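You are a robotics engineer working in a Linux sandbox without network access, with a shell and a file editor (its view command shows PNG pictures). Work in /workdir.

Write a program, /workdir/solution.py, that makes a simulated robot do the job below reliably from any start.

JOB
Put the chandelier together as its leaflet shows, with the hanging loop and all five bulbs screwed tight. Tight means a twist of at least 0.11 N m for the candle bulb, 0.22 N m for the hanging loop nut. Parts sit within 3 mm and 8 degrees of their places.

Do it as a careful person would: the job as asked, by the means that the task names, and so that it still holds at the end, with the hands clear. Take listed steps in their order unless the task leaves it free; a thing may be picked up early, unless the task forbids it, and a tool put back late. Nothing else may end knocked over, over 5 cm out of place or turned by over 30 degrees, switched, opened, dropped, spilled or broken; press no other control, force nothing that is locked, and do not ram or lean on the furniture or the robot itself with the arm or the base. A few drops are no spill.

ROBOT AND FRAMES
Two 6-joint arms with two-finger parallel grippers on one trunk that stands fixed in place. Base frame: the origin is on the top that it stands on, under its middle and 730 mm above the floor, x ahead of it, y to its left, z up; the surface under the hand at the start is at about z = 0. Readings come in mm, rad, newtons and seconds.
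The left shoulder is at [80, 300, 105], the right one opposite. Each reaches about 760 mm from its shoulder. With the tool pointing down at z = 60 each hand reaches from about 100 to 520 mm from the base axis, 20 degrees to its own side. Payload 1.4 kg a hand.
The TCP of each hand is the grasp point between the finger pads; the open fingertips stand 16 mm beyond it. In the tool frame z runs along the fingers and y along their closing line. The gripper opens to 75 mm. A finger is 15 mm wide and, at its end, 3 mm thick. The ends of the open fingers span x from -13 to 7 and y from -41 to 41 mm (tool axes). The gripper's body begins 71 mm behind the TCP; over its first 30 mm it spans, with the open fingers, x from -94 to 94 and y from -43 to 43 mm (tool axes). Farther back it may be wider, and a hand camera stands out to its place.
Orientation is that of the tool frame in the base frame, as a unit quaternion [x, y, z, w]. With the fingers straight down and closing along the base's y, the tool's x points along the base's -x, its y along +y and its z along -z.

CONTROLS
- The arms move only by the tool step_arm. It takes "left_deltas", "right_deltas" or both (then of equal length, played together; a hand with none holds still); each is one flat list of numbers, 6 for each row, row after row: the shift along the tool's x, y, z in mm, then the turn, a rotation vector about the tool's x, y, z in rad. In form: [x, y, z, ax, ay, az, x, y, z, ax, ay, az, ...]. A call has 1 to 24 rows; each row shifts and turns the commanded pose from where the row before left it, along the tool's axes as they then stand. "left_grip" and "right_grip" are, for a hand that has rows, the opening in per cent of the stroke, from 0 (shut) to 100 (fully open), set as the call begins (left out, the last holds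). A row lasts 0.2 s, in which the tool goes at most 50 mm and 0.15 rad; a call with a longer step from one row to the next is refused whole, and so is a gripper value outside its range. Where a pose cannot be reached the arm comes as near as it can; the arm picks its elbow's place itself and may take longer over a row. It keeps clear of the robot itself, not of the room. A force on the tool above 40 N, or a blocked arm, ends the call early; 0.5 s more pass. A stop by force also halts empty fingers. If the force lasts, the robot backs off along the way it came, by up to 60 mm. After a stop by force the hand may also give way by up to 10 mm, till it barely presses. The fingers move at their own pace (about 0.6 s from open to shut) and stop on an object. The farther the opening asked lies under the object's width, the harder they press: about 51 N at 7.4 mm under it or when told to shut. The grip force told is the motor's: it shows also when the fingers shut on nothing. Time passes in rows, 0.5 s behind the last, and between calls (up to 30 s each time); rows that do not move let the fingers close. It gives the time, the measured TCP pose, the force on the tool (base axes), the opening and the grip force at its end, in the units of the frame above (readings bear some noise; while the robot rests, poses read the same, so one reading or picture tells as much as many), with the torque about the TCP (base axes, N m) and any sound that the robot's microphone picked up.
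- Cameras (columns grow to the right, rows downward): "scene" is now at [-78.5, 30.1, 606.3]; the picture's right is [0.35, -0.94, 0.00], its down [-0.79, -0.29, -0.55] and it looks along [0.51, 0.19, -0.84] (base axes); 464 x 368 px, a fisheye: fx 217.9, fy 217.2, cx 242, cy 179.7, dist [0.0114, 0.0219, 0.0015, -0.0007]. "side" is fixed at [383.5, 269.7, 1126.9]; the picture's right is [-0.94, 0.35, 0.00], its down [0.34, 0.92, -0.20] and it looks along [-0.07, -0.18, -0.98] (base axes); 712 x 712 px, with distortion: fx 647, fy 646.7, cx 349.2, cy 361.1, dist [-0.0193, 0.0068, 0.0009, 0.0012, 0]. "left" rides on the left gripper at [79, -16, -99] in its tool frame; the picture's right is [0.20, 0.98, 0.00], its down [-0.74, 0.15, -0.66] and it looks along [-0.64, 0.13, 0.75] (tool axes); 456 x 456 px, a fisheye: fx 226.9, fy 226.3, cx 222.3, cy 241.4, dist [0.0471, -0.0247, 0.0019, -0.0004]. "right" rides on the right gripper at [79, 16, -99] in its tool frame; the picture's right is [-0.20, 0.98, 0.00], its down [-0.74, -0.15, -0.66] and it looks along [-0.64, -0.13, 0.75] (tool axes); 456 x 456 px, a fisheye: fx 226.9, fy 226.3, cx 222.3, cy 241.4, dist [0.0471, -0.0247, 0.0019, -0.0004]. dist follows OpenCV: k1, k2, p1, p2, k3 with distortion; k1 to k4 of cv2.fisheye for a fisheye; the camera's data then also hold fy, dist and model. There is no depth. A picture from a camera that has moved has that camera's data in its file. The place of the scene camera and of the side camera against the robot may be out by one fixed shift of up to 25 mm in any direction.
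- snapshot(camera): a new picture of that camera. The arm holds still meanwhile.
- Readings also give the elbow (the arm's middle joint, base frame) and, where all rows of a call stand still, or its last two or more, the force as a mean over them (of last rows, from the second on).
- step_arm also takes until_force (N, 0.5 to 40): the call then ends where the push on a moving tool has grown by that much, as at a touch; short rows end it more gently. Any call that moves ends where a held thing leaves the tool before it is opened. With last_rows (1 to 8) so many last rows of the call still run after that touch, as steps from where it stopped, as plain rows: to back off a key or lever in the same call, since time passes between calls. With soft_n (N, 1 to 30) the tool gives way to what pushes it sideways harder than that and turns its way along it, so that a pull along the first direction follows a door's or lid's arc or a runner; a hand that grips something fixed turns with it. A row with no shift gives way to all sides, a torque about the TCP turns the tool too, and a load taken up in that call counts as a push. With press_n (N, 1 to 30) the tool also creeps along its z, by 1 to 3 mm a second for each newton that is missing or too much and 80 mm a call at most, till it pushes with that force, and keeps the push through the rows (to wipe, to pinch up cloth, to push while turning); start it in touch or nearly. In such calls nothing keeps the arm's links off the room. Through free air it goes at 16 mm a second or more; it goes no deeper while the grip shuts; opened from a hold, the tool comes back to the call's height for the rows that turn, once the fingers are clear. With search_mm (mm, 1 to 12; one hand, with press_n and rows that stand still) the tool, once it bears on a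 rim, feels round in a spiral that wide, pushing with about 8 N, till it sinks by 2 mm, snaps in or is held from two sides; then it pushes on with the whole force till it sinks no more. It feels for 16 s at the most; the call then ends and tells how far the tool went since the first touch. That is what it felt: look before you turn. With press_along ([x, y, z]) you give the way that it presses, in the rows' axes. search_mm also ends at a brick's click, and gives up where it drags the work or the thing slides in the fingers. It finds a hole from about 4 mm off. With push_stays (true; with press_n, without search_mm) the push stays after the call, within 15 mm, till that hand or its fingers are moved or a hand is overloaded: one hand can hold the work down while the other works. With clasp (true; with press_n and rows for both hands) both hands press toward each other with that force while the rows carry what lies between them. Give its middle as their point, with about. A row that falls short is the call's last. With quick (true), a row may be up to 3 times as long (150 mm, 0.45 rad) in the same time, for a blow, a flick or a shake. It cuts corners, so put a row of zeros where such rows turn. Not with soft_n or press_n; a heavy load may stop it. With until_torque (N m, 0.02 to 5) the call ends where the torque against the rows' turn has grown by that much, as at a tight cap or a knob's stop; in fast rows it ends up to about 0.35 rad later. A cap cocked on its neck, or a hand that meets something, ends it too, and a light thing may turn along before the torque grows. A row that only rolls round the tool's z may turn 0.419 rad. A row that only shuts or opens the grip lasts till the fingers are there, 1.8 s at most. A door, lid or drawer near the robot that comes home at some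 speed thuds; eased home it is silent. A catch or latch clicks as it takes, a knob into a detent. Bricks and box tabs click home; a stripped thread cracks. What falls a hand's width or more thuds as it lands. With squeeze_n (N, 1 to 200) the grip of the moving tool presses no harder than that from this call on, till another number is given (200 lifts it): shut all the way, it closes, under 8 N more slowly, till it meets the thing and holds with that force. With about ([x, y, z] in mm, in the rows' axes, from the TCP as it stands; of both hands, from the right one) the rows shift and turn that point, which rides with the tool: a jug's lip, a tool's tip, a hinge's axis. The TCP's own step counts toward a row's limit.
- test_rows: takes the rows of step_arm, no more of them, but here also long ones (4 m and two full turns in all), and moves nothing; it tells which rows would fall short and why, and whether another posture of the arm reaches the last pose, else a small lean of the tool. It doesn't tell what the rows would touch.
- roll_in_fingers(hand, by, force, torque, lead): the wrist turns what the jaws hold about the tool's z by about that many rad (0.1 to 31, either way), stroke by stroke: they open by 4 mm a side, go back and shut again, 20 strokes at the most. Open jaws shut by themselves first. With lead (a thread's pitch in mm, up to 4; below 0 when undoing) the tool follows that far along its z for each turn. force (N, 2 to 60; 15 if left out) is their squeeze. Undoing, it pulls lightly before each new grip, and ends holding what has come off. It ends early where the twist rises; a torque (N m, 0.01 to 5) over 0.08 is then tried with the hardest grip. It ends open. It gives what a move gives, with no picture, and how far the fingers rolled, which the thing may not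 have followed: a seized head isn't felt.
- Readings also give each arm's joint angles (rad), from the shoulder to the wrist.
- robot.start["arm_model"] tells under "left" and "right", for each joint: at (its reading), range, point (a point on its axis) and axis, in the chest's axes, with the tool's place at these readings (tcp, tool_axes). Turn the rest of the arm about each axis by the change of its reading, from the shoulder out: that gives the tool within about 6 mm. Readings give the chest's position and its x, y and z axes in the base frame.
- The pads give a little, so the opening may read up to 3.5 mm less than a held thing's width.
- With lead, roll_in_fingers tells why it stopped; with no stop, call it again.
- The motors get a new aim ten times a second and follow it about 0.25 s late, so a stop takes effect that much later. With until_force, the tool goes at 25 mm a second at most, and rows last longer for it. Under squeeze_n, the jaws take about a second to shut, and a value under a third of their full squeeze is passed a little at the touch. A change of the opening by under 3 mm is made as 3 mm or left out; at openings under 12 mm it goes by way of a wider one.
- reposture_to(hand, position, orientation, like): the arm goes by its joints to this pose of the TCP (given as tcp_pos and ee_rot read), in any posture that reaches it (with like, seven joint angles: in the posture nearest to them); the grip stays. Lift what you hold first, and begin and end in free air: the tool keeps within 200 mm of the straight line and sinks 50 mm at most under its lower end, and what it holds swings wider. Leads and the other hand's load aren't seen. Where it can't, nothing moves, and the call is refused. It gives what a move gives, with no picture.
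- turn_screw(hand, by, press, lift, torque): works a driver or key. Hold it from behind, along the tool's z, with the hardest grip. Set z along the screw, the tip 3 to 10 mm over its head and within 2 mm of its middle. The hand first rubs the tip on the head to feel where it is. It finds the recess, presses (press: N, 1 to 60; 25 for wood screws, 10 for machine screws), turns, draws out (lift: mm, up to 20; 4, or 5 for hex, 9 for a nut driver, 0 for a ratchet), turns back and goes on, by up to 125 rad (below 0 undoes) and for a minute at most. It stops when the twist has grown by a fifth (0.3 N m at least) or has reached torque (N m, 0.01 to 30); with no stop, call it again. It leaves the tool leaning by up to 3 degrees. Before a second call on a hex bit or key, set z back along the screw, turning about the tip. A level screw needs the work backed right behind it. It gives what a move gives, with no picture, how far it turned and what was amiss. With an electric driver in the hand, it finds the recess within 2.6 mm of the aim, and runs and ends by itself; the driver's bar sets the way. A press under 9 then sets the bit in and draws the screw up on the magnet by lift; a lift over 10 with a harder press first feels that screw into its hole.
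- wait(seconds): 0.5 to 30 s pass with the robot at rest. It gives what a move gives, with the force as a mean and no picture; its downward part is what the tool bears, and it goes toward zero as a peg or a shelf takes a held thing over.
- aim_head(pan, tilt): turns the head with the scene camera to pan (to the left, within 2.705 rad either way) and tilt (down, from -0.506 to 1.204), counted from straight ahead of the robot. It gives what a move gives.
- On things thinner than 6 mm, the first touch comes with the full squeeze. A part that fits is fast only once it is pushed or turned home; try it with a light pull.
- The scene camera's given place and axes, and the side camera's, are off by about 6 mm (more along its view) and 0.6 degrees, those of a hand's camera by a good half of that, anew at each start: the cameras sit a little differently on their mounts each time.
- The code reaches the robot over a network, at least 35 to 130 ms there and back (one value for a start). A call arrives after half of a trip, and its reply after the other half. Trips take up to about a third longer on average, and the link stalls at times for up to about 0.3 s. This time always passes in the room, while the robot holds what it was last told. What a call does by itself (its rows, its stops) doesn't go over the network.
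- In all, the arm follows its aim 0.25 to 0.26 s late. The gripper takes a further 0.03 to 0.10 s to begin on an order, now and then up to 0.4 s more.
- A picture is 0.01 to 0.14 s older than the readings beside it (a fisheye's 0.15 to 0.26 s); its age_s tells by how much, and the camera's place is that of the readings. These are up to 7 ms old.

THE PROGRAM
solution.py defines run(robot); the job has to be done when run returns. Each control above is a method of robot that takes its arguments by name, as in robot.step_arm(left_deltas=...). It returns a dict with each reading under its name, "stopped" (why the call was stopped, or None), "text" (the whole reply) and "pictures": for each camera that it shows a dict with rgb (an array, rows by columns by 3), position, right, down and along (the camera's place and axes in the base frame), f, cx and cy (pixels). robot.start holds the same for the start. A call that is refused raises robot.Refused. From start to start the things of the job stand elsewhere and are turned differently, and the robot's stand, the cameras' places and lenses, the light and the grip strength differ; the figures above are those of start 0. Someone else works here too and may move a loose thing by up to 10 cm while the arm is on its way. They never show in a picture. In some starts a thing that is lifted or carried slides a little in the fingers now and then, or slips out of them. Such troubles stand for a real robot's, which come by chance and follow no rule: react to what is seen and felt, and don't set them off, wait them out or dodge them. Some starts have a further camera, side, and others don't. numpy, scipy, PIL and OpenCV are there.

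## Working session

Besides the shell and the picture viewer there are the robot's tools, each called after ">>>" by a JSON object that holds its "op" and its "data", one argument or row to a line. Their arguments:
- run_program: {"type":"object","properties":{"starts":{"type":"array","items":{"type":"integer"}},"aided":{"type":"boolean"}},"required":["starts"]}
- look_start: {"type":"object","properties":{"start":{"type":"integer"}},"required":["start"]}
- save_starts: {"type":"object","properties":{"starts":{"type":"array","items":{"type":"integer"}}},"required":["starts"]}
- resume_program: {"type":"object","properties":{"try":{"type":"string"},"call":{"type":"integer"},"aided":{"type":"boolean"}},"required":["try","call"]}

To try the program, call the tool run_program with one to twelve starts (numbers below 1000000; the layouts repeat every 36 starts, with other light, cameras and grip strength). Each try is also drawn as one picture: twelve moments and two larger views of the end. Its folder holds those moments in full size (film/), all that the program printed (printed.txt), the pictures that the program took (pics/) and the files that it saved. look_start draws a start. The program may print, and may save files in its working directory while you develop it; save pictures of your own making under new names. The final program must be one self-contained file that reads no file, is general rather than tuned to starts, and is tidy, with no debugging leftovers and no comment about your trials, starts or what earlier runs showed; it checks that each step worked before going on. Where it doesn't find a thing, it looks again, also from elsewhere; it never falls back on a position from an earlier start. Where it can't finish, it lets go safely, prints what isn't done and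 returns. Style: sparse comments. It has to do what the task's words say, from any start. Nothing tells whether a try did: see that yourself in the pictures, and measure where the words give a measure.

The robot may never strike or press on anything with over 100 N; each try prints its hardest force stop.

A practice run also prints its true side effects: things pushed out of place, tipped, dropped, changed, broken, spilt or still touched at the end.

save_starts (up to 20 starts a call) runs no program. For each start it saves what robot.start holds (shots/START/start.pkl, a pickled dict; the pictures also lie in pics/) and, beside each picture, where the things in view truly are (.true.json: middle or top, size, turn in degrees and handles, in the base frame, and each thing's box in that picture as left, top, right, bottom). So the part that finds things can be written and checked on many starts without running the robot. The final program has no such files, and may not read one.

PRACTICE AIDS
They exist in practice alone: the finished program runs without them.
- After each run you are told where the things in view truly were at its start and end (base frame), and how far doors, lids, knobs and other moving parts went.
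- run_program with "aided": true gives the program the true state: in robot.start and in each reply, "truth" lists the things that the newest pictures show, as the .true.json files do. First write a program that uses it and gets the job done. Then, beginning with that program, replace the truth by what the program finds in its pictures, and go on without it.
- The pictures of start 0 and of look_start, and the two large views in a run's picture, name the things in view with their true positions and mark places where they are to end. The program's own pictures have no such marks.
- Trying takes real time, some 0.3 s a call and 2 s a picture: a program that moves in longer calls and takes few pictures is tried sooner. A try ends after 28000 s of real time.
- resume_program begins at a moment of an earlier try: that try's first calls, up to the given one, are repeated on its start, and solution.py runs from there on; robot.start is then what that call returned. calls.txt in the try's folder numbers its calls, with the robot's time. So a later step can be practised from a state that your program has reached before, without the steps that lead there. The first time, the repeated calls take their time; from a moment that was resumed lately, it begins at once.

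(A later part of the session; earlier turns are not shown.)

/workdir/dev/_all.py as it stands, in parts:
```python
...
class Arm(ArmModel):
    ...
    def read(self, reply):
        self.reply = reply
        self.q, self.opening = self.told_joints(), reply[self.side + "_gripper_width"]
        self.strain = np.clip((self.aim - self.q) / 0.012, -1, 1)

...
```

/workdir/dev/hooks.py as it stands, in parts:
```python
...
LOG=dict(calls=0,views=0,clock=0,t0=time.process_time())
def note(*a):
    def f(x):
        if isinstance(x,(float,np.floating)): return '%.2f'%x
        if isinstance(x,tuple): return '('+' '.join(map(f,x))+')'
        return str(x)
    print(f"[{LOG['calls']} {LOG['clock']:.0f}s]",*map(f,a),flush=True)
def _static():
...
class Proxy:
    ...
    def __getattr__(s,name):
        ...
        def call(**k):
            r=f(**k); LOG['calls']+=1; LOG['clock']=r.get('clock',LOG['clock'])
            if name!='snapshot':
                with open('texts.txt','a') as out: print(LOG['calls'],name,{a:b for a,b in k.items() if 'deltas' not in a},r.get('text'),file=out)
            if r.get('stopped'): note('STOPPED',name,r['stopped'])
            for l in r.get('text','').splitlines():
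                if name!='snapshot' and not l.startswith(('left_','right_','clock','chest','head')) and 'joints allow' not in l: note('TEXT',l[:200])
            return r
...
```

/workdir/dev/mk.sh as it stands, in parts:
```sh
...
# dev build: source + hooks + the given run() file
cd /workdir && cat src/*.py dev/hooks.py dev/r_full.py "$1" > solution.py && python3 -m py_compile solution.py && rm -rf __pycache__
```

>>> {"op": "run_program", "data": {
  "starts": [3,5,7,8]
}}

```text
start 3: the program ran to its end; ended at 272 s after 228 calls; force stops 0; side effects: none; picture: runs/020_start3/film.png
truly, at the start (base frame, mm): chandelier frame middle [394.0, 93.0, 115.0], turned -91.0 degrees; brass drip cup middle [486.0, 467.0, 27.0], turned -91.0 degrees; candle sleeve middle [411.0, 562.0, 12.0], turned 179.0 degrees; brass drip cup middle [485.0, 382.0, 27.0], turned -91.0 degrees; candle sleeve middle [294.0, 252.0, 40.0], turned 1.0 degrees; brass drip cup middle [484.0, 297.0, 27.0], turned -91.0 degrees; candle sleeve middle [298.0, 316.0, 40.0], turned -177.0 degrees; brass drip cup middle [401.0, 468.0, 27.0], turned -91.0 degrees; candle sleeve middle [199.0, 105.0, 40.0], turned -76.0 degrees; brass drip cup middle [400.0, 383.0, 27.0], turned -91.0 degrees; candle sleeve middle [384.0, 291.0, 40.0], turned 81.0 degrees; brass column foot middle [271.0, -336.0, 17.0], turned -82.0 degrees; wooden column vase middle [343.0, -252.0, 37.0], turned 30.0 degrees; green column ball middle [383.0, -77.0, 29.0], turned -98.0 degrees; brass column neck middle [165.0, -159.0, 8.0], turned 116.0 degrees; candle bulb middle [567.0, -206.0, 16.0], turned 57.0 degrees
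truly, at the end (base frame, mm): chandelier frame middle [394.0, 93.0, 115.0], turned -91.0 degrees; brass drip cup middle [486.0, 467.0, 27.0], turned -91.0 degrees; candle sleeve middle [411.0, 562.0, 12.0], turned 179.0 degrees; brass drip cup middle [485.0, 382.0, 27.0], turned -91.0 degrees; candle sleeve middle [294.0, 252.0, 40.0], turned 1.0 degrees; brass drip cup middle [484.0, 297.0, 27.0], turned -91.0 degrees; candle sleeve middle [298.0, 316.0, 40.0], turned -177.0 degrees; brass drip cup middle [401.0, 468.0, 27.0], turned -91.0 degrees; candle sleeve middle [199.0, 105.0, 40.0], turned -76.0 degrees; brass drip cup middle [400.0, 383.0, 27.0], turned -91.0 degrees; candle sleeve middle [384.0, 291.0, 40.0], turned 81.0 degrees; brass column foot middle [383.0, 93.0, 95.0], turned 39.0 degrees; wooden column vase middle [252.0, -237.0, 37.0], turned 46.0 degrees; green column ball middle [383.0, -77.0, 29.0], turned -98.0 degrees; brass column neck middle [165.0, -159.0, 8.0], turned 116.0 degrees; candle bulb middle [567.0, -206.0, 16.0], turned 57.0 degrees
 enter [ 0.72  0.54 -0.82] [16.33  0.48] [372.8   88.76   1.24]
[142 210s] retry part (0.27 53) (0.52 53)
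[143 210s] enter [0.01 1.57 0.77] [47.75 14.62] [372.8   88.78   1.24]
[146 212s] enter [ 0.8  -0.33 -1.14] [ 8.98 -5.14] [372.8   88.79   1.24]
[149 214s] enter [ 1.06 -0.18 -0.39] [13.34 -9.76] [372.8   88.79   1.24]
[152 215s] enter [ 0.53 -0.9  -0.85] [10.04 -8.47] [372.8   88.81   1.24]
[155 216s] enter [ 0.56 -0.94 -0.92] [ 9.15 -8.98] [372.79  88.82   1.24]
[158 218s] enter [ 0.52 -0.98 -0.91] [ 8.49 -9.04] [372.79  88.83   1.24]
[161 219s] enter [ 0.39 -0.96 -0.84] [ 7.48 -9.72] [372.79  88.83   1.24]
[164 220s] enter [ 0.54 -1.1  -0.92] [ 7.4  -9.42] [372.78  88.84   1.24]
[167 222s] enter [ 0.5  -1.1  -0.91] [ 7.06 -9.56] [372.78  88.85   1.24]
[170 223s] enter [ 0.49 -1.12 -0.91] [ 6.66 -9.73] [372.78  88.85   1.24]
[173 224s] enter [ 0.48 -1.13 -0.91] [ 6.41 -9.75] [372.77  88.86   1.24]
[176 226s] enter [ 0.46 -1.14 -0.91] [ 6.33 -9.69] [372.77  88.87   1.24]
[179 227s] enter [ 0.46 -1.16 -0.9 ] [ 6.12 -9.72] [372.77  88.87   1.24]
[182 229s] enter [ 0.45 -1.16 -0.9 ] [ 5.92 -9.56] [372.77  88.88   1.24]
[185 230s] enter [-0.05 -0.6  -2.53] [ 1.7  -7.24] [372.77  88.88   1.24]
[188 231s] enter [-0.79 -0.46 -2.62] [ 5.91 -0.62] [372.77  88.88   1.24]
[191 233s] enter [0.69 0.88 0.9 ] [ 10.69 -10.96] [372.77  88.89   1.24]
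[194 234s] enter [-0.02  0.49 -0.19] [ 7.55 -7.59] [372.77  88.89   1.24]
[197 236s] enter [-0.55 -0.56 -1.23] [ 1.26 -8.83] [372.77  88.89   1.24]
[200 237s] enter [-0.03 -0.31  0.91] [  0.09 -12.92] [372.77  88.9    1.24]
[202 238s] retry part (0.27 59) (0.52 58)
[203 238s] retry part (0.28 90) (0.41 84)
[203 238s] enter [-2.96 -3.72 -2.06] [-70.87  41.27] [372.76  88.9    1.24]
[205 242s] retry part (0.29 55) (0.53 53)
[206 242s] enter [ 2.76  5.65 -1.2 ] [ 70.39 -32.18] [372.76  88.9    1.24]
[208 244s] retry part (0.18 60) (0.52 58)
[209 244s] enter [ 2.39  3.35 -2.53] [11.27  1.77] [372.76  88.9    1.24]
[211 246s] retry part (0.21 61) (0.54 56)
[212 246s] enter [ 0.64 -0.29 -0.24] [-12.77 -12.  ] [372.76  88.89   1.24]
[215 248s] enter [-0.31  0.2  -5.72] [-14.69   9.33] [372.76  88.9    1.24]
vase: it doesn't go in
[216 249s] TROUBLE it doesn't go in
vase: it is held the wrong way
[217 251s] TROUBLE it is held the wrong way
[217 251s] FAILED 1 vase
[218 252s] put on 1.84 release 0.00
[221 259s] retry part (0.30 86) (0.38 84)
[225 265s] put down [ 0.28 -0.36  0.61 -0.01  0.    0.  ]
[228 272s] checkpoint END cpu 58

start 5: the program ran to its end; ended at 425 s after 342 calls; force stops 0; side effects: none; picture: runs/020_start5/film.png
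truly, at the start (base frame, mm): chandelier frame middle [397.0, 105.0, 115.0], turned -91.0 degrees; brass drip cup middle [494.0, 478.0, 27.0], turned -91.0 degrees; candle sleeve middle [235.0, 299.0, 40.0], turned -44.0 degrees; brass drip cup middle [492.0, 393.0, 27.0], turned -91.0 degrees; candle sleeve middle [208.0, 432.0, 40.0], turned -94.0 degrees; brass drip cup middle [490.0, 308.0, 27.0], turned -91.0 degrees; candle sleeve middle [216.0, 176.0, 40.0], turned -36.0 degrees; brass drip cup middle [409.0, 480.0, 27.0], turned -91.0 degrees; candle sleeve middle [272.0, 492.0, 40.0], turned -106.0 degrees; brass drip cup middle [407.0, 395.0, 27.0], turned -91.0 degrees; candle sleeve middle [185.0, 248.0, 28.0], turned 169.0 degrees; brass column foot middle [193.0, -217.0, 20.0], turned 155.0 degrees; wooden column vase middle [294.0, -215.0, 37.0], turned 168.0 degrees; green column ball middle [554.0, -191.0, 17.0], turned -63.0 degrees; brass column neck middle [279.0, -123.0, 20.0], turned -72.0 degrees; candle bulb middle [430.0, -351.0, 16.0], turned -43.0 degrees
truly, at the end (base frame, mm): chandelier frame middle [397.0, 105.0, 115.0], turned -91.0 degrees; brass drip cup middle [494.0, 478.0, 27.0], turned -91.0 degrees; candle sleeve middle [235.0, 299.0, 40.0], turned -44.0 degrees; brass drip cup middle [492.0, 393.0, 27.0], turned -91.0 degrees; candle sleeve middle [208.0, 432.0, 40.0], turned -94.0 degrees; brass drip cup middle [490.0, 308.0, 27.0], turned -91.0 degrees; candle sleeve middle [216.0, 176.0, 40.0], turned -36.0 degrees; brass drip cup middle [409.0, 480.0, 27.0], turned -91.0 degrees; candle sleeve middle [272.0, 492.0, 40.0], turned -106.0 degrees; brass drip cup middle [407.0, 395.0, 27.0], turned -91.0 degrees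; candle sleeve middle [185.0, 248.0, 28.0], turned 169.0 degrees; brass column foot middle [250.0, -41.0, 20.0], turned 180.0 degrees; wooden column vase middle [294.0, -215.0, 37.0], turned 168.0 degrees; green column ball middle [554.0, -191.0, 17.0], turned -63.0 degrees; brass column neck middle [279.0, -123.0, 20.0], turned -72.0 degrees; candle bulb middle [430.0, -351.0, 16.0], turned -43.0 degrees

[244 355s] enter [  4.39  -1.95 -16.77] [ -2.4  -22.55] [376.9  112.01   1.26]
[246 356s] retry 0 (0.41 471) (0.69 469) (0.23 237) (0.37 232)
[247 356s] enter [ 0.73 -1.24 -5.18] [-2.25 -6.67] [376.9  112.     1.26]
[250 358s] enter [ 0.23 -0.96 -2.5 ] [-2.96 -6.8 ] [376.9  111.99   1.26]
[253 360s] enter [ 0.34 -0.92 -2.18] [-2.5  -6.53] [376.9  111.99   1.26]
[256 361s] enter [ 0.22 -1.1  -2.08] [-0.73 -6.06] [376.91 112.     1.26]
[259 363s] enter [ 0.25 -1.03 -2.1 ] [ 0.12 -5.16] [376.91 112.     1.26]
[262 364s] enter [ 0.24 -1.05 -2.11] [ 0.75 -4.47] [376.92 111.99   1.26]
[265 366s] enter [ 0.23 -1.05 -2.12] [ 1.11 -3.9 ] [376.92 112.     1.26]
[268 367s] enter [ 0.22 -1.05 -2.13] [ 1.34 -3.3 ] [376.92 111.99   1.26]
[271 369s] enter [ 0.21 -1.04 -2.13] [ 1.48 -2.82] [376.93 111.99   1.26]
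[274 370s] enter [ 0.2  -1.04 -2.13] [ 1.68 -2.57] [376.93 112.     1.26]
[277 372s] enter [ 0.2  -1.04 -2.13] [ 1.75 -2.3 ] [376.93 111.99   1.26]
[280 373s] enter [ 0.19 -1.04 -2.13] [ 1.75 -2.03] [376.94 112.     1.26]
[283 375s] enter [ 0.19 -1.04 -2.13] [ 1.74 -1.89] [376.94 112.     1.26]
[286 376s] enter [ 0.18 -1.04 -2.13] [ 1.73 -1.69] [376.94 112.     1.26]
[289 378s] enter [ 0.18 -1.03 -2.13] [ 1.7  -1.57] [376.94 112.     1.26]
[292 379s] enter [ 0.17 -1.03 -2.12] [ 1.74 -1.39] [376.95 112.     1.26]
[295 381s] enter [ 0.17 -1.02 -2.12] [ 1.8  -1.25] [376.95 112.     1.26]
[298 382s] enter [ 0.17 -1.02 -2.11] [ 1.83 -1.09] [376.95 112.     1.26]
[301 384s] enter [ 0.17 -1.02 -2.11] [ 1.95 -1.08] [376.95 111.99   1.26]
[304 385s] enter [ 0.18 -1.01 -2.11] [ 1.97 -0.93] [376.96 111.99   1.26]
[307 387s] enter [ 0.18 -1.01 -2.1 ] [ 1.95 -0.98] [376.96 111.99   1.26]
[310 388s] enter [ 0.17 -1.01 -2.09] [ 1.93 -1.01] [376.96 111.99   1.26]
[313 390s] enter [ 0.18 -1.   -2.09] [ 1.83 -0.99] [376.96 111.99   1.26]
[316 392s] enter [ 0.18 -1.   -2.09] [ 1.82 -0.86] [376.97 111.99   1.26]
[319 393s] enter [ 0.18 -1.01 -2.09] [ 1.83 -0.89] [376.97 111.99   1.26]
[322 394s] enter [ 0.18 -1.01 -2.09] [ 1.74 -0.96] [376.97 111.99   1.26]
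[325 396s] enter [ 0.18 -1.   -2.08] [ 1.64 -0.93] [376.97 111.99   1.26]
[328 397s] enter [ 0.18 -1.   -2.08] [ 1.67 -0.89] [376.97 111.99   1.26]
[331 399s] enter [ 0.18 -1.01 -2.08] [ 1.68 -0.9 ] [376.97 111.99   1.26]
foot: it doesn't go in
[332 400s] TROUBLE it doesn't go in
[332 400s] FAILED 0 foot
[333 401s] put on 2.06 release 0.00
[340 415s] put down [ 5.48  1.89 -0.   -0.01  0.   -0.86]
[342 424s] checkpoint END cpu 67

start 7: the program ran to its end; ended at 893 s after 657 calls; force stops 0; side effects: none; picture: runs/020_start7/film.png
truly, at the start (base frame, mm): chandelier frame middle [397.0, 90.0, 115.0], turned -90.0 degrees; brass drip cup middle [485.0, 465.0, 27.0], turned -90.0 degrees; candle sleeve middle [318.0, 284.0, 40.0], turned -97.0 degrees; brass drip cup middle [485.0, 380.0, 27.0], turned -90.0 degrees; candle sleeve middle [420.0, 248.0, 40.0], turned -18.0 degrees; brass drip cup middle [485.0, 295.0, 27.0], turned -90.0 degrees; candle sleeve middle [430.0, 309.0, 40.0], turned -95.0 degrees; brass drip cup middle [400.0, 465.0, 27.0], turned -90.0 degrees; candle sleeve middle [229.0, 207.0, 40.0], turned 67.0 degrees; brass drip cup middle [400.0, 380.0, 27.0], turned -90.0 degrees; candle sleeve middle [225.0, 274.0, 40.0], turned 168.0 degrees; brass column foot middle [383.0, -90.0, 20.0], turned -150.0 degrees; wooden column vase middle [154.0, -66.0, 25.0], turned 117.0 degrees; green column ball middle [344.0, -362.0, 17.0], turned 4.0 degrees; brass column neck middle [183.0, -236.0, 14.0], turned 3.0 degrees; candle bulb middle [565.0, -209.0, 17.0], turned -41.0 degrees
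truly, at the end (base frame, mm): chandelier frame middle [397.0, 92.0, 115.0], turned -89.0 degrees; brass drip cup middle [286.0, 162.0, 99.0], turned -147.0 degrees; candle sleeve middle [507.0, 94.0, 123.0], turned -131.0 degrees; brass drip cup middle [507.0, 94.0, 99.0], turned -131.0 degrees; candle sleeve middle [420.0, 248.0, 40.0], turned -18.0 degrees; brass drip cup middle [420.0, 208.0, 99.0], turned -101.0 degrees; candle sleeve middle [430.0, 309.0, 40.0], turned -95.0 degrees; brass drip cup middle [400.0, 465.0, 27.0], turned -90.0 degrees; candle sleeve middle [420.0, 208.0, 123.0], turned 57.0 degrees; brass drip cup middle [400.0, 380.0, 27.0], turned -90.0 degrees; candle sleeve middle [285.0, 162.0, 123.0], turned 159.0 degrees; brass column foot middle [383.0, -90.0, 20.0], turned -151.0 degrees; wooden column vase middle [154.0, -66.0, 25.0], turned 117.0 degrees; green column ball middle [344.0, -362.0, 17.0], turned 4.0 degrees; brass column neck middle [182.0, -236.0, 14.0], turned 3.0 degrees; candle bulb middle [565.0, -209.0, 17.0], turned -41.0 degrees
18] [374.72  99.76   0.04] [0.18, -0.01, 0.12] 33.00
[610 810s] regrip left [ 70.  50. 340.]
[613 816s] grasp error [ 0.87  0.78  0.33 -0.   -0.    0.  ]
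[614 818s] width 33.00
[616 822s] stroke True 69/69 height 1.82 dragged 0.24 True [-0.55  0.27] [374.63 100.15   0.03] [0.21, -0.05, 0.09] 33.00
[616 822s] regrip left [ 70.  50. 340.]
[619 828s] grasp error [ 1.04  1.15  0.65 -0.   -0.01  0.01]
[621 829s] grasp error [ 0.22 -0.93  0.63 -0.01 -0.01 -0.01]
[622 831s] width 33.00
[624 834s] stroke True 68/69 height 1.21 dragged -0.14 True [-0.63  0.16] [374.62 100.26   0.04] [0.15, 0.18, 0.11] 33.00
[624 834s] regrip left [ 70.  50. 340.]
[627 840s] grasp error [ 1.31  0.51  1.99 -0.01 -0.01  0.  ]
[629 841s] grasp error [ 0.24  0.34 -0.17 -0.   -0.   -0.01]
[630 843s] width 33.00
[632 846s] stroke True 26/27 height 0.84 dragged 0.02 True [-0.51  0.1 ] [374.85 100.42   0.03] [-0.01, 0.08, 0.13] 33.00
[634 850s] stroke True 17/17 height 0.79 dragged -0.14 True [-0.4   0.07] [374.66 100.52   0.04] [-0.02, -0.14, 0.11] 33.00
[636 853s] stroke True 17/17 height 0.81 dragged -0.03 True [-0.26  0.08] [374.54 100.24   0.04] [0.08, -0.09, 0.1] 33.00
[636 853s] regrip left [ 70.  50. 340.]
[639 859s] grasp error [ 1.59  1.23  1.85 -0.   -0.01  0.01]
[641 860s] grasp error [ 0.44 -1.11  1.71 -0.01 -0.   -0.01]
[643 861s] grasp error [ 1.02 -0.16  1.59 -0.01 -0.   -0.01]
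[644 863s] width 33.30
[646 870s] stroke True 17/17 height 0.64 dragged 0.01 True [0.08 0.17] [374.61 100.11   0.04] [-0.14, -0.04, 0.13] 33.30
[648 876s] retry part (0.30 107) (0.32 107)
[648 876s] stroke True 16/17 height 0.53 dragged -0.00 False [0.08 0.17] [374.61 100.11   0.04] [-0.05, 0.06, 0.26] 33.30
[649 881s] STOPPED step_arm stopped in row 12 (left hand): the torque grew by the amount asked; the commanded pose is now the measured one
[649 881s] TEXT stopped in row 12 (left hand): the torque grew by the amount asked; the commanded pose is now the measured one
[650 881s] stroke False 14/17 height 0.72 dragged -0.08 True [0.01 0.16] [374.3   99.01   0.04] [0.01, -0.02, 0.07] 33.00
[651 884s] STOPPED step_arm stopped in row 7 (left hand): the torque grew by the amount asked; the commanded pose is now the measured one
[651 884s] TEXT stopped in row 7 (left hand): the torque grew by the amount asked; the commanded pose is now the measured one
[652 884s] stroke False 1/7 height 0.74 dragged -0.12 True [-0.09  0.02] [374.02  98.56   0.04] [0.16, 0.44, -0.22] 32.80
[657 893s] checkpoint END cpu 134

start 8: the program ran to its end; ended at 699 s after 546 calls; force stops 3, the hardest at 67 N; side effects: none; picture: runs/020_start8/film.png
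truly, at the start (base frame, mm): chandelier frame middle [421.0, -114.0, 115.0], turned -92.0 degrees; brass drip cup middle [502.0, 262.0, 27.0], turned -92.0 degrees; candle sleeve middle [304.0, 278.0, 40.0], turned 148.0 degrees; brass drip cup middle [499.0, 177.0, 27.0], turned -92.0 degrees; candle sleeve middle [329.0, 47.0, 40.0], turned -180.0 degrees; brass drip cup middle [496.0, 92.0, 27.0], turned -92.0 degrees; candle sleeve middle [261.0, -146.0, 40.0], turned 97.0 degrees; brass drip cup middle [417.0, 265.0, 27.0], turned -92.0 degrees; candle sleeve middle [165.0, 141.0, 12.0], turned 91.0 degrees; brass drip cup middle [414.0, 180.0, 27.0], turned -92.0 degrees; candle sleeve middle [397.0, 106.0, 40.0], turned -161.0 degrees; brass column foot middle [213.0, -267.0, 20.0], turned -143.0 degrees; wooden column vase middle [132.0, -494.0, 18.0], turned -52.0 degrees; green column ball middle [377.0, -353.0, 29.0], turned 171.0 degrees; brass column neck middle [315.0, -365.0, 20.0], turned -21.0 degrees; candle bulb middle [273.0, -453.0, 29.0], turned -58.0 degrees
truly, at the end (base frame, mm): chandelier frame middle [440.0, -79.0, 115.0], turned -97.0 degrees; brass drip cup middle [336.0, 390.0, 7.0], turned -73.0 degrees; candle sleeve middle [339.0, 4.0, 120.0], turned 95.0 degrees; brass drip cup middle [499.0, 177.0, 27.0], turned -92.0 degrees; candle sleeve middle [479.0, 32.0, 123.0], turned 159.0 degrees; brass drip cup middle [550.0, -92.0, 99.0], turned -117.0 degrees; candle sleeve middle [261.0, -146.0, 40.0], turned 97.0 degrees; brass drip cup middle [417.0, 265.0, 27.0], turned -92.0 degrees; candle sleeve middle [165.0, 141.0, 12.0], turned 91.0 degrees; brass drip cup middle [479.0, 33.0, 99.0], turned -112.0 degrees; candle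 sleeve middle [550.0, -92.0, 123.0], turned 167.0 degrees; brass column foot middle [213.0, -267.0, 20.0], turned -143.0 degrees; wooden column vase middle [132.0, -494.0, 18.0], turned -52.0 degrees; green column ball middle [377.0, -353.0, 29.0], turned 171.0 degrees; brass column neck middle [315.0, -365.0, 20.0], turned -21.0 degrees; candle bulb middle [273.0, -453.0, 29.0], turned -58.0 degrees
he hardest at 67 N
[523 660s] retry part (0.29 112) (0.33 116)
[523 660s] grasp error [ 2.41  1.58 -1.78 -0.    0.    0.  ]
[524 661s] TEXT stops so far: 3, the hardest at 67 N
[525 661s] retry part (0.22 113) (0.24 116)
[525 661s] grasp error [-0.09 -0.06 -0.59 -0.01  0.02 -0.01]
[526 664s] TEXT stops so far: 3, the hardest at 67 N
[526 664s] width 33.10
[527 669s] TEXT stops so far: 3, the hardest at 67 N
[528 669s] stroke True 125/124 height 0.81 dragged -2.12 True [-0.28 -2.09] [414.71 -76.24   1.14] [0.03, 0.06, 0.49] 25.40
[528 669s] regrip left [125.  50. 325.]
[529 671s] TEXT stops so far: 3, the hardest at 67 N
[530 676s] TEXT stops so far: 3, the hardest at 67 N
[531 677s] TEXT stops so far: 3, the hardest at 67 N
[532 677s] retry part (0.09 112) (0.25 117)
[532 677s] grasp error [ 1.85  2.5  -0.03 -0.   -0.01  0.01]
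[533 679s] TEXT stops so far: 3, the hardest at 67 N
[534 679s] retry part (0.12 119) (0.25 117)
[534 679s] grasp error [-1.12 -0.76 -0.82  0.   -0.   -0.  ]
[535 680s] TEXT stops so far: 3, the hardest at 67 N
[536 680s] retry part (0.13 117) (0.26 114)
[536 680s] grasp error [ 0.44 -0.61 -0.91  0.   -0.01  0.  ]
[537 682s] TEXT stops so far: 3, the hardest at 67 N
[537 682s] width 33.10
[538 686s] STOPPED step_arm stopped in row 11 (left hand): the torque grew by the amount asked; the commanded pose is now the measured one
[538 686s] TEXT stops so far: 3, the hardest at 67 N
[538 686s] TEXT stopped in row 11 (left hand): the torque grew by the amount asked; the commanded pose is now the measured one
[539 686s] retry part (0.13 102) (0.29 102)
[539 686s] stroke False 1/17 height 0.81 dragged -0.00 False [-0.28 -2.09] [414.71 -76.24   1.14] [0.03, 0.09, 0.18] 33.10
[540 689s] STOPPED step_arm stopped in row 7 (left hand): the torque grew by the amount asked; the commanded pose is now the measured one
[540 689s] TEXT stops so far: 3, the hardest at 67 N
[540 689s] TEXT stopped in row 7 (left hand): the torque grew by the amount asked; the commanded pose is now the measured one
[541 689s] retry part (0.09 103) (0.21 92)
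[541 689s] stroke False 1/7 height 0.80 dragged -0.00 False [-0.28 -2.09] [414.71 -76.24   1.14] [-0.15, -0.38, -0.2] 33.00
[542 691s] TEXT stops so far: 3, the hardest at 67 N
[543 693s] TEXT stops so far: 3, the hardest at 67 N
[544 694s] TEXT stops so far: 3, the hardest at 67 N
[545 696s] TEXT stops so far: 3, the hardest at 67 N
[546 699s] TEXT stops so far: 3, the hardest at 67 N
[546 699s] checkpoint END cpu 115
```

```bash
cd /workdir && python3 - <<'E'
s=open('dev/hooks.py').read()
s=s.replace("""    print(f"[{LOG['calls']} {LOG['clock']:.0f}s]",*map(f,a),flush=True)""","""    line=' '.join([f"[{LOG['calls']} {LOG['clock']:.0f}s]",*map(f,a)])
    with open('log.txt','a') as out: print(line,file=out)
    if a[0] in ('FAILED',): print(line,flush=True)""")
s=s.replace("and 'joints allow' not in l:","and 'joints allow' not in l and not l.startswith('stop'):")
open('dev/hooks.py','w').write(s)
E
grep -v "enter\|TEXT stop" runs/020_start5/printed.txt | cut -c1-150 | head -40; awk '$1>=247 && $1<=275' runs/020_start5/moves.txt | cut -c1-250
```

```text
[54 96s] found {}
[54 96s] checkpoint SEAT 0 foot cpu 22
[58 119s] inspect foot 0.51 [ 0.46  0.15  0.51 -0.03  0.03  1.57] 0.34
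[58 119s] PICK foot left 2.78 direct 0 [ 193.1  -215.62   20.62] 52.50
[61 130s] take 14 [-0.2  -0.15 -1.    0.03  0.01  0.  ]
[63 133s] retry part (0.22 83) (0.41 90)
[63 133s] take 0 [ 1.69  0.58  0.21 -0.02 -0.01 -0.  ]
[65 134s] retry part (0.24 75) (0.39 75)
[65 134s] grasp error [-0.22 -1.03  0.67 -0.01 -0.   -0.  ]
[66 137s] width 52.20 54
[68 139s] in hand [ 0.9  -0.13  0.11 -0.    0.01 -0.  ]
[68 139s] put on 1.37 release 23.60
[71 150s] watch 170.00
foot: it doesn't go in
[161 195s] TROUBLE it doesn't go in
[162 197s] put on 2.07 release 0.00
[168 207s] put down [ 3.22  0.15 -0.15  0.01 -0.    2.1 ]
[176 227s] find on 0.01 [-0.55 -1.32 85.07  0.01 -0.04  0.  ]
[225 322s] inspect foot 0.47 [ 0.04  0.39  0.58  0.02  0.01 -2.84] 0.60
[225 322s] PICK foot left 2.80 direct 0 [242.38 -39.76  20.81] 52.50
[229 335s] take 14 [ 0.37 -0.22 -0.86 -0.01 -0.01  0.  ]
[231 338s] take 0 [-0.19  0.05  0.17  0.    0.    0.  ]
[233 339s] grasp error [-1.66 -1.37  0.37 -0.   -0.   -0.01]
[235 340s] grasp error [-1.55 -0.36 -0.19  0.   -0.   -0.01]
[237 342s] grasp error [-0.3  -0.27  0.67 -0.    0.   -0.  ]
[238 344s] width 53.20 54
[240 346s] in hand [ 0.63 -0.23  0.59 -0.    0.01  0.  ]
[240 346s] put on 1.42 release 23.60
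[242 355s] watch 170.00
[246 356s] retry 0 (0.41 471) (0.69 469) (0.23 237) (0.37 232)
foot: it doesn't go in
[332 400s] TROUBLE it doesn't go in
[332 400s] FAILED 0 foot
[333 401s] put on 2.06 release 0.00
[340 415s] put down [ 5.48  1.89 -0.   -0.01  0.   -0.86]
[342 424s] checkpoint END cpu 67
 248 l v12 F| q -0.55 -0.25  0.26 -0.91  0.05  0.05 | go    -2     0    13   -15     0     0 | miss     4    -1    -2     3     0     0 | lag   -10   -16    23   -23    17   -12 | band  6  9 22 22 19 13 | mm [0.3 1.4 0.7] [6.0, -1.2, 4.8]
 251 l v12 F| q -0.55 -0.25  0.26 -0.91  0.05  0.05 | go    -2     0     0    -3     0     0 | miss     1    -1     3     0    -0     0 | lag    -8   -16    20   -22    17   -12 | band  6  9 22 22 19 13 | mm [-0.3  0.5 -0.6] [4.7, -1.5, 4.6]
 254 l v12 F| q -0.55 -0.25  0.26 -0.91  0.05  0.05 | go    -2     0     0    -4     0     0 | miss     4    -1     2     1    -0     0 | lag   -11   -16    20   -23    17   -12 | band  6  9 22 22 19 13 | mm [ 0.2  1.7 -0.8] [4.9, -1.7, 4.5]
 257 l v12 F| q -0.55 -0.25  0.26 -0.91  0.05  0.05 | go    -2     0     0    -3     0     0 | miss     3    -1     2     2     0     0 | lag   -10   -16    20   -24    17   -12 | band  6  9 22 22 19 13 | mm [-0.1  1.4 -0.6] [5.3, -1.2, 4.4]
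 260 l v12 F| q -0.55 -0.25  0.26 -0.91  0.05  0.05 | go    -2     0     0    -3     0     0 | miss     3    -1     2     2     0     0 | lag   -10   -16    20   -24    17   -12 | band  6  9 22 22 19 13 | mm [-0.   1.4 -0.6] [4.5, -2.0, 3.7]
 263 l v12 F| q -0.55 -0.25  0.26 -0.91  0.05  0.05 | go    -2     0     0    -3     0     0 | miss     3    -1     2     2     0     0 | lag   -10   -16    20   -24    17   -12 | band  6  9 22 22 19 13 | mm [-0.   1.4 -0.6] [5.0, -1.6, 4.1]
 266 l v12 F| q -0.55 -0.25  0.26 -0.91  0.05  0.05 | go    -2     0     0    -3     0     0 | miss     3    -1     2     1     0     0 | lag   -10   -16    20   -24    17   -12 | band  6  9 22 22 19 13 | mm [-0.   1.4 -0.6] [4.6, -1.2, 3.5]
 269 l v12 F| q -0.55 -0.25  0.26 -0.91  0.05  0.05 | go    -2     0     0    -3     0     0 | miss     3    -1     2     1     0     0 | lag   -10   -16    20   -24    17   -12 | band  6  9 22 22 19 13 | mm [-0.   1.4 -0.6] [4.9, -0.8, 4.3]
 272 l v12 F| q -0.55 -0.25  0.26 -0.91  0.05  0.05 | go    -2     0     0    -3     0     0 | miss     3    -1     2     1     0     0 | lag   -10   -16    20   -23    17   -12 | band  6  9 22 22 19 13 | mm [ 0.   1.4 -0.6] [4.8, -2.3, 3.1]
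 275 l v12 F| q -0.55 -0.25  0.26 -0.91  0.05  0.05 | go    -2     0     0    -3     0     0 | miss     3    -1     2     1     0     0 | lag   -10   -16    20   -23    17   -12 | band  6  9 22 22 19 13 | mm [ 0.   1.4 -0.6] [4.3, -0.6, 3.6]
```

```bash
cd /workdir && grep -v "TEXT stop" runs/020_start8/printed.txt | cut -c1-150 | head -150
```

```text
[54 94s] found {}
[54 94s] checkpoint SEAT 5 cup cpu 22
[54 94s] PICK cup right 0.30 direct 0 [482.58  94.    27.  ] 37.50
[56 117s] take 14 [ 0.38  0.17 -0.11 -0.    0.    0.  ]
[58 118s] take 0 [-0.24 -0.1   0.3   0.    0.   -0.  ]
[60 120s] grasp error [-0.54  0.34  3.74  0.01 -0.   -0.  ]
[62 122s] grasp error [-0.52 -0.78  3.12 -0.    0.    0.01]
[64 123s] grasp error [ 1.13  1.25  4.01  0.   -0.    0.  ]
[66 124s] grasp error [-0.91 -0.35  0.67 -0.    0.01 -0.  ]
[67 126s] width 51.10 52
[69 128s] in hand [-0.79  0.39  0.46  0.01 -0.01 -0.01]
[69 128s] put on 0.00 release 0.00
[71 138s] watch 230.00
[73 138s] enter [  2.66  -0.   -17.75] [  1.46 -12.33] [ 395.73 -111.77    1.23]
[75 139s] retry part (0.17 67) (0.44 72)
[76 139s] enter [ 1.37  2.43 -5.79] [ 5.57 -2.39] [ 395.78 -111.78    1.23]
[79 141s] enter [-0.25  0.01 -3.1 ] [-18.97  -2.32] [ 395.81 -111.79    1.23]
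[82 143s] enter [-0.29 -0.67  3.45] [-4.26 -0.34] [ 395.8  -111.28    1.23]
[85 146s] lower 15.00 [ 0.02 -0.62  1.46  6.84 -7.    0.  ] [True, True] [ 395.78 -111.47    1.23]
[88 149s] lower 0.00 [ -0.17   0.16  -1.08 -12.71   7.65   0.  ] [True, True] [ 396.16 -112.09    1.23]
[92 152s] seated [-0.36  0.05 -0.19 -0.01 -0.    0.  ] [True, True]
[92 152s] checkpoint SEAT 6 cup cpu 28
[92 152s] PICK cup left 0.30 direct 0 [399.79 181.15  27.  ] 30.00
[94 156s] take 14 [ 0.42  0.19  0.    0.    0.   -0.  ]
[96 158s] take 0 [ 0.03  0.07  0.02  0.    0.   -0.  ]
[98 159s] grasp error [ 0.65 -0.48  0.56 -0.    0.   -0.  ]
[99 162s] width 47.80 52
[101 164s] in hand [ 0.17 -0.49  1.1  -0.02 -0.    0.  ]
[101 164s] put on 0.00 release 0.00
[104 175s] watch 230.00
[106 175s] enter [ -0.3   -2.09 -20.71] [-10.54   3.04] [ 396.04 -111.61    1.23]
[108 178s] retry 0 (0.31 327) (0.75 309) (0.30 307) (0.47 298)
[109 178s] enter [ 0.02  0.76 -4.55] [-1.44 -5.42] [ 396.06 -111.59    1.23]
[112 180s] enter [-0.44  0.08 -4.53] [-8.63 -0.13] [ 396.07 -111.63    1.23]
[115 181s] enter [ 0.25  0.16 -2.66] [-6.81 -1.73] [ 396.08 -111.65    1.23]
[118 183s] enter [-0.25 -0.79  6.22] [6.55 6.84] [ 396.18 -111.38    1.23]
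[121 185s] lower 15.00 [-1.19 -0.14 -0.95  4.03  8.98 -0.  ] [True, True] [ 396.07 -111.63    1.23]
[124 188s] lower 0.00 [-0.39 -0.08 -1.89  7.99  7.97 -0.  ] [True, True] [ 396.11 -111.62    1.23]
[128 192s] seated [ 0.2  -0.29 -0.32  0.01 -0.    0.  ] [True, True]
[128 192s] checkpoint SEAT 8 cup cpu 35
[128 192s] PICK cup left 0.30 direct 0 [486.94 263.94  27.  ] 22.50
[130 197s] take 14 [ 0.45  0.46  0.07 -0.    0.    0.  ]
[132 199s] take 0 [ 0.02 -0.02  0.04 -0.    0.    0.  ]
[134 200s] grasp error [-0.85  0.17 -1.18 -0.    0.   -0.  ]
[135 202s] width 51.40 52
[137 204s] in hand [-0.77 -0.41  0.5  -0.    0.   -0.01]
[137 204s] put on 0.00 release 0.00
[139 212s] watch 300.00
[141 212s] enter [ -1.06  -1.92 -19.45] [-9.96 11.94] [ 396.11 -111.93    1.23]
[144 214s] enter [-1.4  -0.9  -6.64] [-5.72  3.8 ] [ 396.08 -111.85    1.23]
[147 216s] enter [ 0.14  1.2  -2.96] [ 5.08 -8.97] [ 396.08 -111.85    1.23]
[150 217s] enter [-0.38  0.81 -2.26] [ 1.79 -5.75] [ 396.08 -111.85    1.23]
[153 218s] enter [-0.53  0.61 -2.36] [-0.08 -2.99] [ 396.08 -111.85    1.23]
[156 220s] enter [-0.53  0.64 -2.34] [-0.16 -2.8 ] [ 396.08 -111.86    1.23]
[159 221s] enter [-0.55  0.65 -2.35] [-0.15 -2.8 ] [ 396.08 -111.87    1.23]
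[162 223s] enter [-0.55  0.65 -2.34] [-0.14 -2.87] [ 396.08 -111.87    1.23]
[165 224s] enter [-0.56  0.65 -2.34] [-0.29 -2.91] [ 396.08 -111.88    1.23]
[168 226s] enter [-0.56  0.64 -2.34] [-0.59 -2.77] [ 396.08 -111.88    1.23]
[171 227s] enter [-0.56  0.66 -2.34] [-0.38 -2.72] [ 396.08 -111.89    1.23]
[174 229s] enter [-0.57  0.65 -2.35] [-0.37 -2.63] [ 396.08 -111.89    1.23]
[177 230s] enter [-0.56  0.65 -2.34] [-0.33 -2.69] [ 396.07 -111.9     1.23]
[180 232s] enter [-0.57  0.65 -2.34] [-0.44 -2.89] [ 396.08 -111.9     1.23]
[183 233s] enter [-0.58  0.64 -2.34] [-0.46 -2.9 ] [ 396.07 -111.9     1.23]
[186 235s] enter [-0.57  0.6  -2.36] [-0.33 -2.92] [ 396.08 -111.9     1.23]
[189 236s] enter [-0.57  0.61 -2.35] [-0.25 -2.97] [ 396.08 -111.91    1.23]
[192 238s] enter [-0.58  0.62 -2.35] [-0.27 -2.95] [ 396.08 -111.91    1.23]
[195 239s] enter [-0.59  0.63 -2.35] [-0.14 -3.04] [ 396.08 -111.91    1.23]
[198 241s] enter [-0.59  0.63 -2.34] [-0.16 -2.95] [ 396.08 -111.91    1.23]
[201 242s] enter [-0.6   0.63 -2.34] [-0.28 -2.97] [ 396.08 -111.91    1.23]
[204 244s] enter [-0.6   0.63 -2.34] [-0.41 -2.97] [ 396.08 -111.91    1.23]
[207 245s] enter [-0.61  0.64 -2.34] [-0.45 -2.85] [ 396.08 -111.91    1.23]
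[210 247s] enter [-0.61  0.63 -2.34] [-0.45 -2.9 ] [ 396.08 -111.91    1.23]
[213 248s] enter [-0.61  0.63 -2.34] [-0.43 -2.99] [ 396.08 -111.91    1.23]
[216 250s] enter [-0.6   0.64 -2.34] [-0.47 -2.92] [ 396.08 -111.92    1.23]
[219 251s] enter [-0.6   0.65 -2.34] [-0.43 -2.88] [ 396.08 -111.92    1.23]
[222 253s] enter [-0.6   0.64 -2.34] [-0.32 -2.94] [ 396.08 -111.92    1.23]
[225 254s] enter [-0.6   0.64 -2.35] [-0.42 -3.03] [ 396.08 -111.92    1.23]
[228 256s] enter [-0.6   0.65 -2.35] [-0.44 -3.07] [ 396.08 -111.92    1.23]
cup: it doesn't go in
[229 257s] TROUBLE it doesn't go in
[230 259s] put on 4.24 release 0.00
[236 269s] put down [ 1.74 -7.44  1.41  0.    0.    0.29]
[239 273s] STOPPED step_arm stopped in row 3 (left hand): the force on the tool passed its limit at 57 N (the readings are from after the stop); the c
[241 278s] STOPPED step_arm stopped in row 5 (left hand): the force on the tool passed its limit at 67 N (the readings are from after the stop); the c
[245 284s] find on 0.01 [-1.1   0.42 48.91 -0.01  0.05 -0.  ]
[246 287s] STOPPED step_arm stopped in row 5 (left hand): the force on the tool passed its limit at 46 N (the readings are from after the stop); the c
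cup: the arm was stopped
[246 287s] TROUBLE the arm was stopped
[246 287s] FAILED 8 cup
[248 293s] checkpoint SEAT 10 sleeve cpu 54
[248 293s] PICK sleeve right 0.45 direct 0 [381.91 107.96  42.42] 30.00
[250 300s] take 14 [ 0.51  0.13 -2.37 -0.    0.   -0.  ]
[252 302s] take 0 [-0.04 -0.12  0.17  0.    0.    0.  ]
[254 304s] grasp error [ 1.47  0.4  -0.16 -0.   -0.    0.  ]
[255 306s] width 23.90 25
[257 308s] in hand [ 0.13  0.08  0.16 -0.   -0.03  0.  ]
[257 308s] put on 0.53 release 11.33
[260 318s] watch 230.00
[262 318s] enter [  0.85   1.57 -13.35] [-20.73  -8.16] [ 395.82 -111.68    1.23]
[265 321s] enter [-0.5   1.37 -7.54] [-4.47 -1.31] [ 395.83 -111.68    1.23]
[268 322s] enter [-0.47  0.88 -5.18] [0.36 7.62] [ 395.83 -111.67    1.23]
[271 324s] enter [-0.67 -0.29  4.35] [  2.56 -11.69] [ 395.83 -111.67    1.23]
[274 327s] lower 12.30 [ 0.08 -0.36 -3.63 -5.14  8.36  0.  ] [True, True] [ 395.8  -111.58    1.23]
[278 330s] seated [-0.08  0.23 -0.75 -0.   -0.    0.  ] [True, True]
[278 330s] checkpoint SEAT 11 sleeve cpu 59
[278 330s] PICK sleeve right 0.45 direct 0 [314.23  48.54  41.66] 30.00
[281 341s] take 14 [ 0.71  0.37 -1.64 -0.   -0.   -0.  ]
[283 344s] take 0 [-0.   -0.11  0.05  0.   -0.   -0.  ]
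[285 345s] grasp error [ 1.63  0.92  1.35  0.   -0.01 -0.  ]
[287 347s] grasp error [-0.22  0.33  2.63  0.   -0.    0.  ]
[288 349s] width 24.30 25
[290 351s] in hand [ 0.17  0.04  3.18 -0.   -0.01  0.01]
[290 351s] put on 0.39 release 11.33
[292 358s] watch 230.00
[294 358s] enter [  0.01   1.06 -17.89] [13.22 -4.85] [ 395.82 -111.42    1.23]
[297 359s] enter [ 0.73 -1.65 -9.57] [-6.78 -5.77] [ 395.8  -111.44    1.23]
[300 361s] enter [-1.52 -1.66 -5.46] [0.5  7.44] [ 395.78 -111.48    1.23]
[303 362s] enter [ 0.4   0.26 -4.01] [7.25 5.5 ] [ 395.76 -111.5     1.23]
[306 364s] enter [-0.22 -0.57  2.42] [-9.42  2.97] [ 395.72 -111.72    1.23]
[309 366s] lower 12.30 [-0.39  0.05 -2.5  -0.97 -0.29  0.  ] [True, True] [ 395.6  -111.43    1.23]
[313 370s] seated [-0.18  0.12 -0.87  0.   -0.    0.  ] [True, True]
[313 370s] checkpoint SEAT 13 sleeve cpu 67
[313 370s] PICK sleeve left 0.45 direct 0 [288.37 279.96  40.74] 22.50
[316 380s] take 14 [ 0.46 -0.16 -0.6  -0.01 -0.   -0.  ]
[318 382s] take 0 [-0.23 -0.16  0.13 -0.    0.   -0.  ]
[320 383s] grasp error [ 2.46 -1.37  1.34 -0.   -0.01 -0.01]
[322 384s] grasp error [-0.43 -1.21  2.08  0.    0.   -0.01]
[324 385s] grasp error [-1.36 -0.61 -1.69  0.01  0.02 -0.  ]
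[325 388s] width 23.70 25
[327 390s] in hand [-2.22 -0.07 -0.64  0.01 -0.02 -0.01]
[327 390s] put on 0.36 release 0.00
[329 397s] watch 230.00
[331 397s] enter [ -0.14  -1.02 -20.47] [-5.89  7.54] [ 395.69 -111.55    1.23]
[333 399s] retry part (0.15 32) (0.64 33)
[334 399s] enter [-3.26 -2.55 -5.79] [-10.21  10.46] [ 395.67 -111.55    1.23]
[337 402s] enter [-1.79  0.21 -0.48] [ 1.13 -6.21] [ 395.66 -111.56    1.23]
[340 404s] enter [ 1.55 -0.98 -0.68] [ 12.02 -15.78] [ 395.67 -111.56    1.23]
[342 406s] retry part (0.26 33) (0.71 34)
[343 406s] enter [-1.11  0.99 -1.68] [ 9.91 -4.15] [ 395.68 -111.58    1.23]
[346 408s] enter [ 0.27 -0.83  0.21] [10.65 -3.65] [ 395.69 -111.59    1.23]
[349 410s] enter [-0.18 -0.09 -0.13] [16.63 -0.1 ] [ 395.69 -111.6     1.23]
[352 411s] enter [-0.23  0.02 -0.15] [18.26  0.15] [ 395.69 -111.6     1.23]
[355 413s] enter [-0.26  0.07 -0.17] [19.03  0.32] [ 395.69 -111.6     1.23]
[358 414s] enter [-0.48 -0.06 -0.37] [20.43 -0.29] [ 395.69 -111.61    1.23]
[361 417s] enter [ 0.25 -0.79  6.52] [ 5.16 -6.88] [ 395.48 -111.79    1.23]
[364 420s] lower 12.30 [ 0.07  0.61  1.62 13.13  1.27 -0.  ] [True, True] [ 395.69 -111.7     1.23]
[367 423s] lower 0.00 [ 0.43  0.06 -2.31  5.08 -1.83  0.  ] [True, True] [ 395.54 -111.73    1.23]
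[371 427s] seated [ 0.1   0.05  2.31  0.01  0.01 -0.  ] [True, True]
[371 427s] checkpoint SEAT 16 bulb cpu 81
[371 427s] PICK bulb right 4.04 direct 0 [ 146.11 -439.53   17.09] 60.00
```

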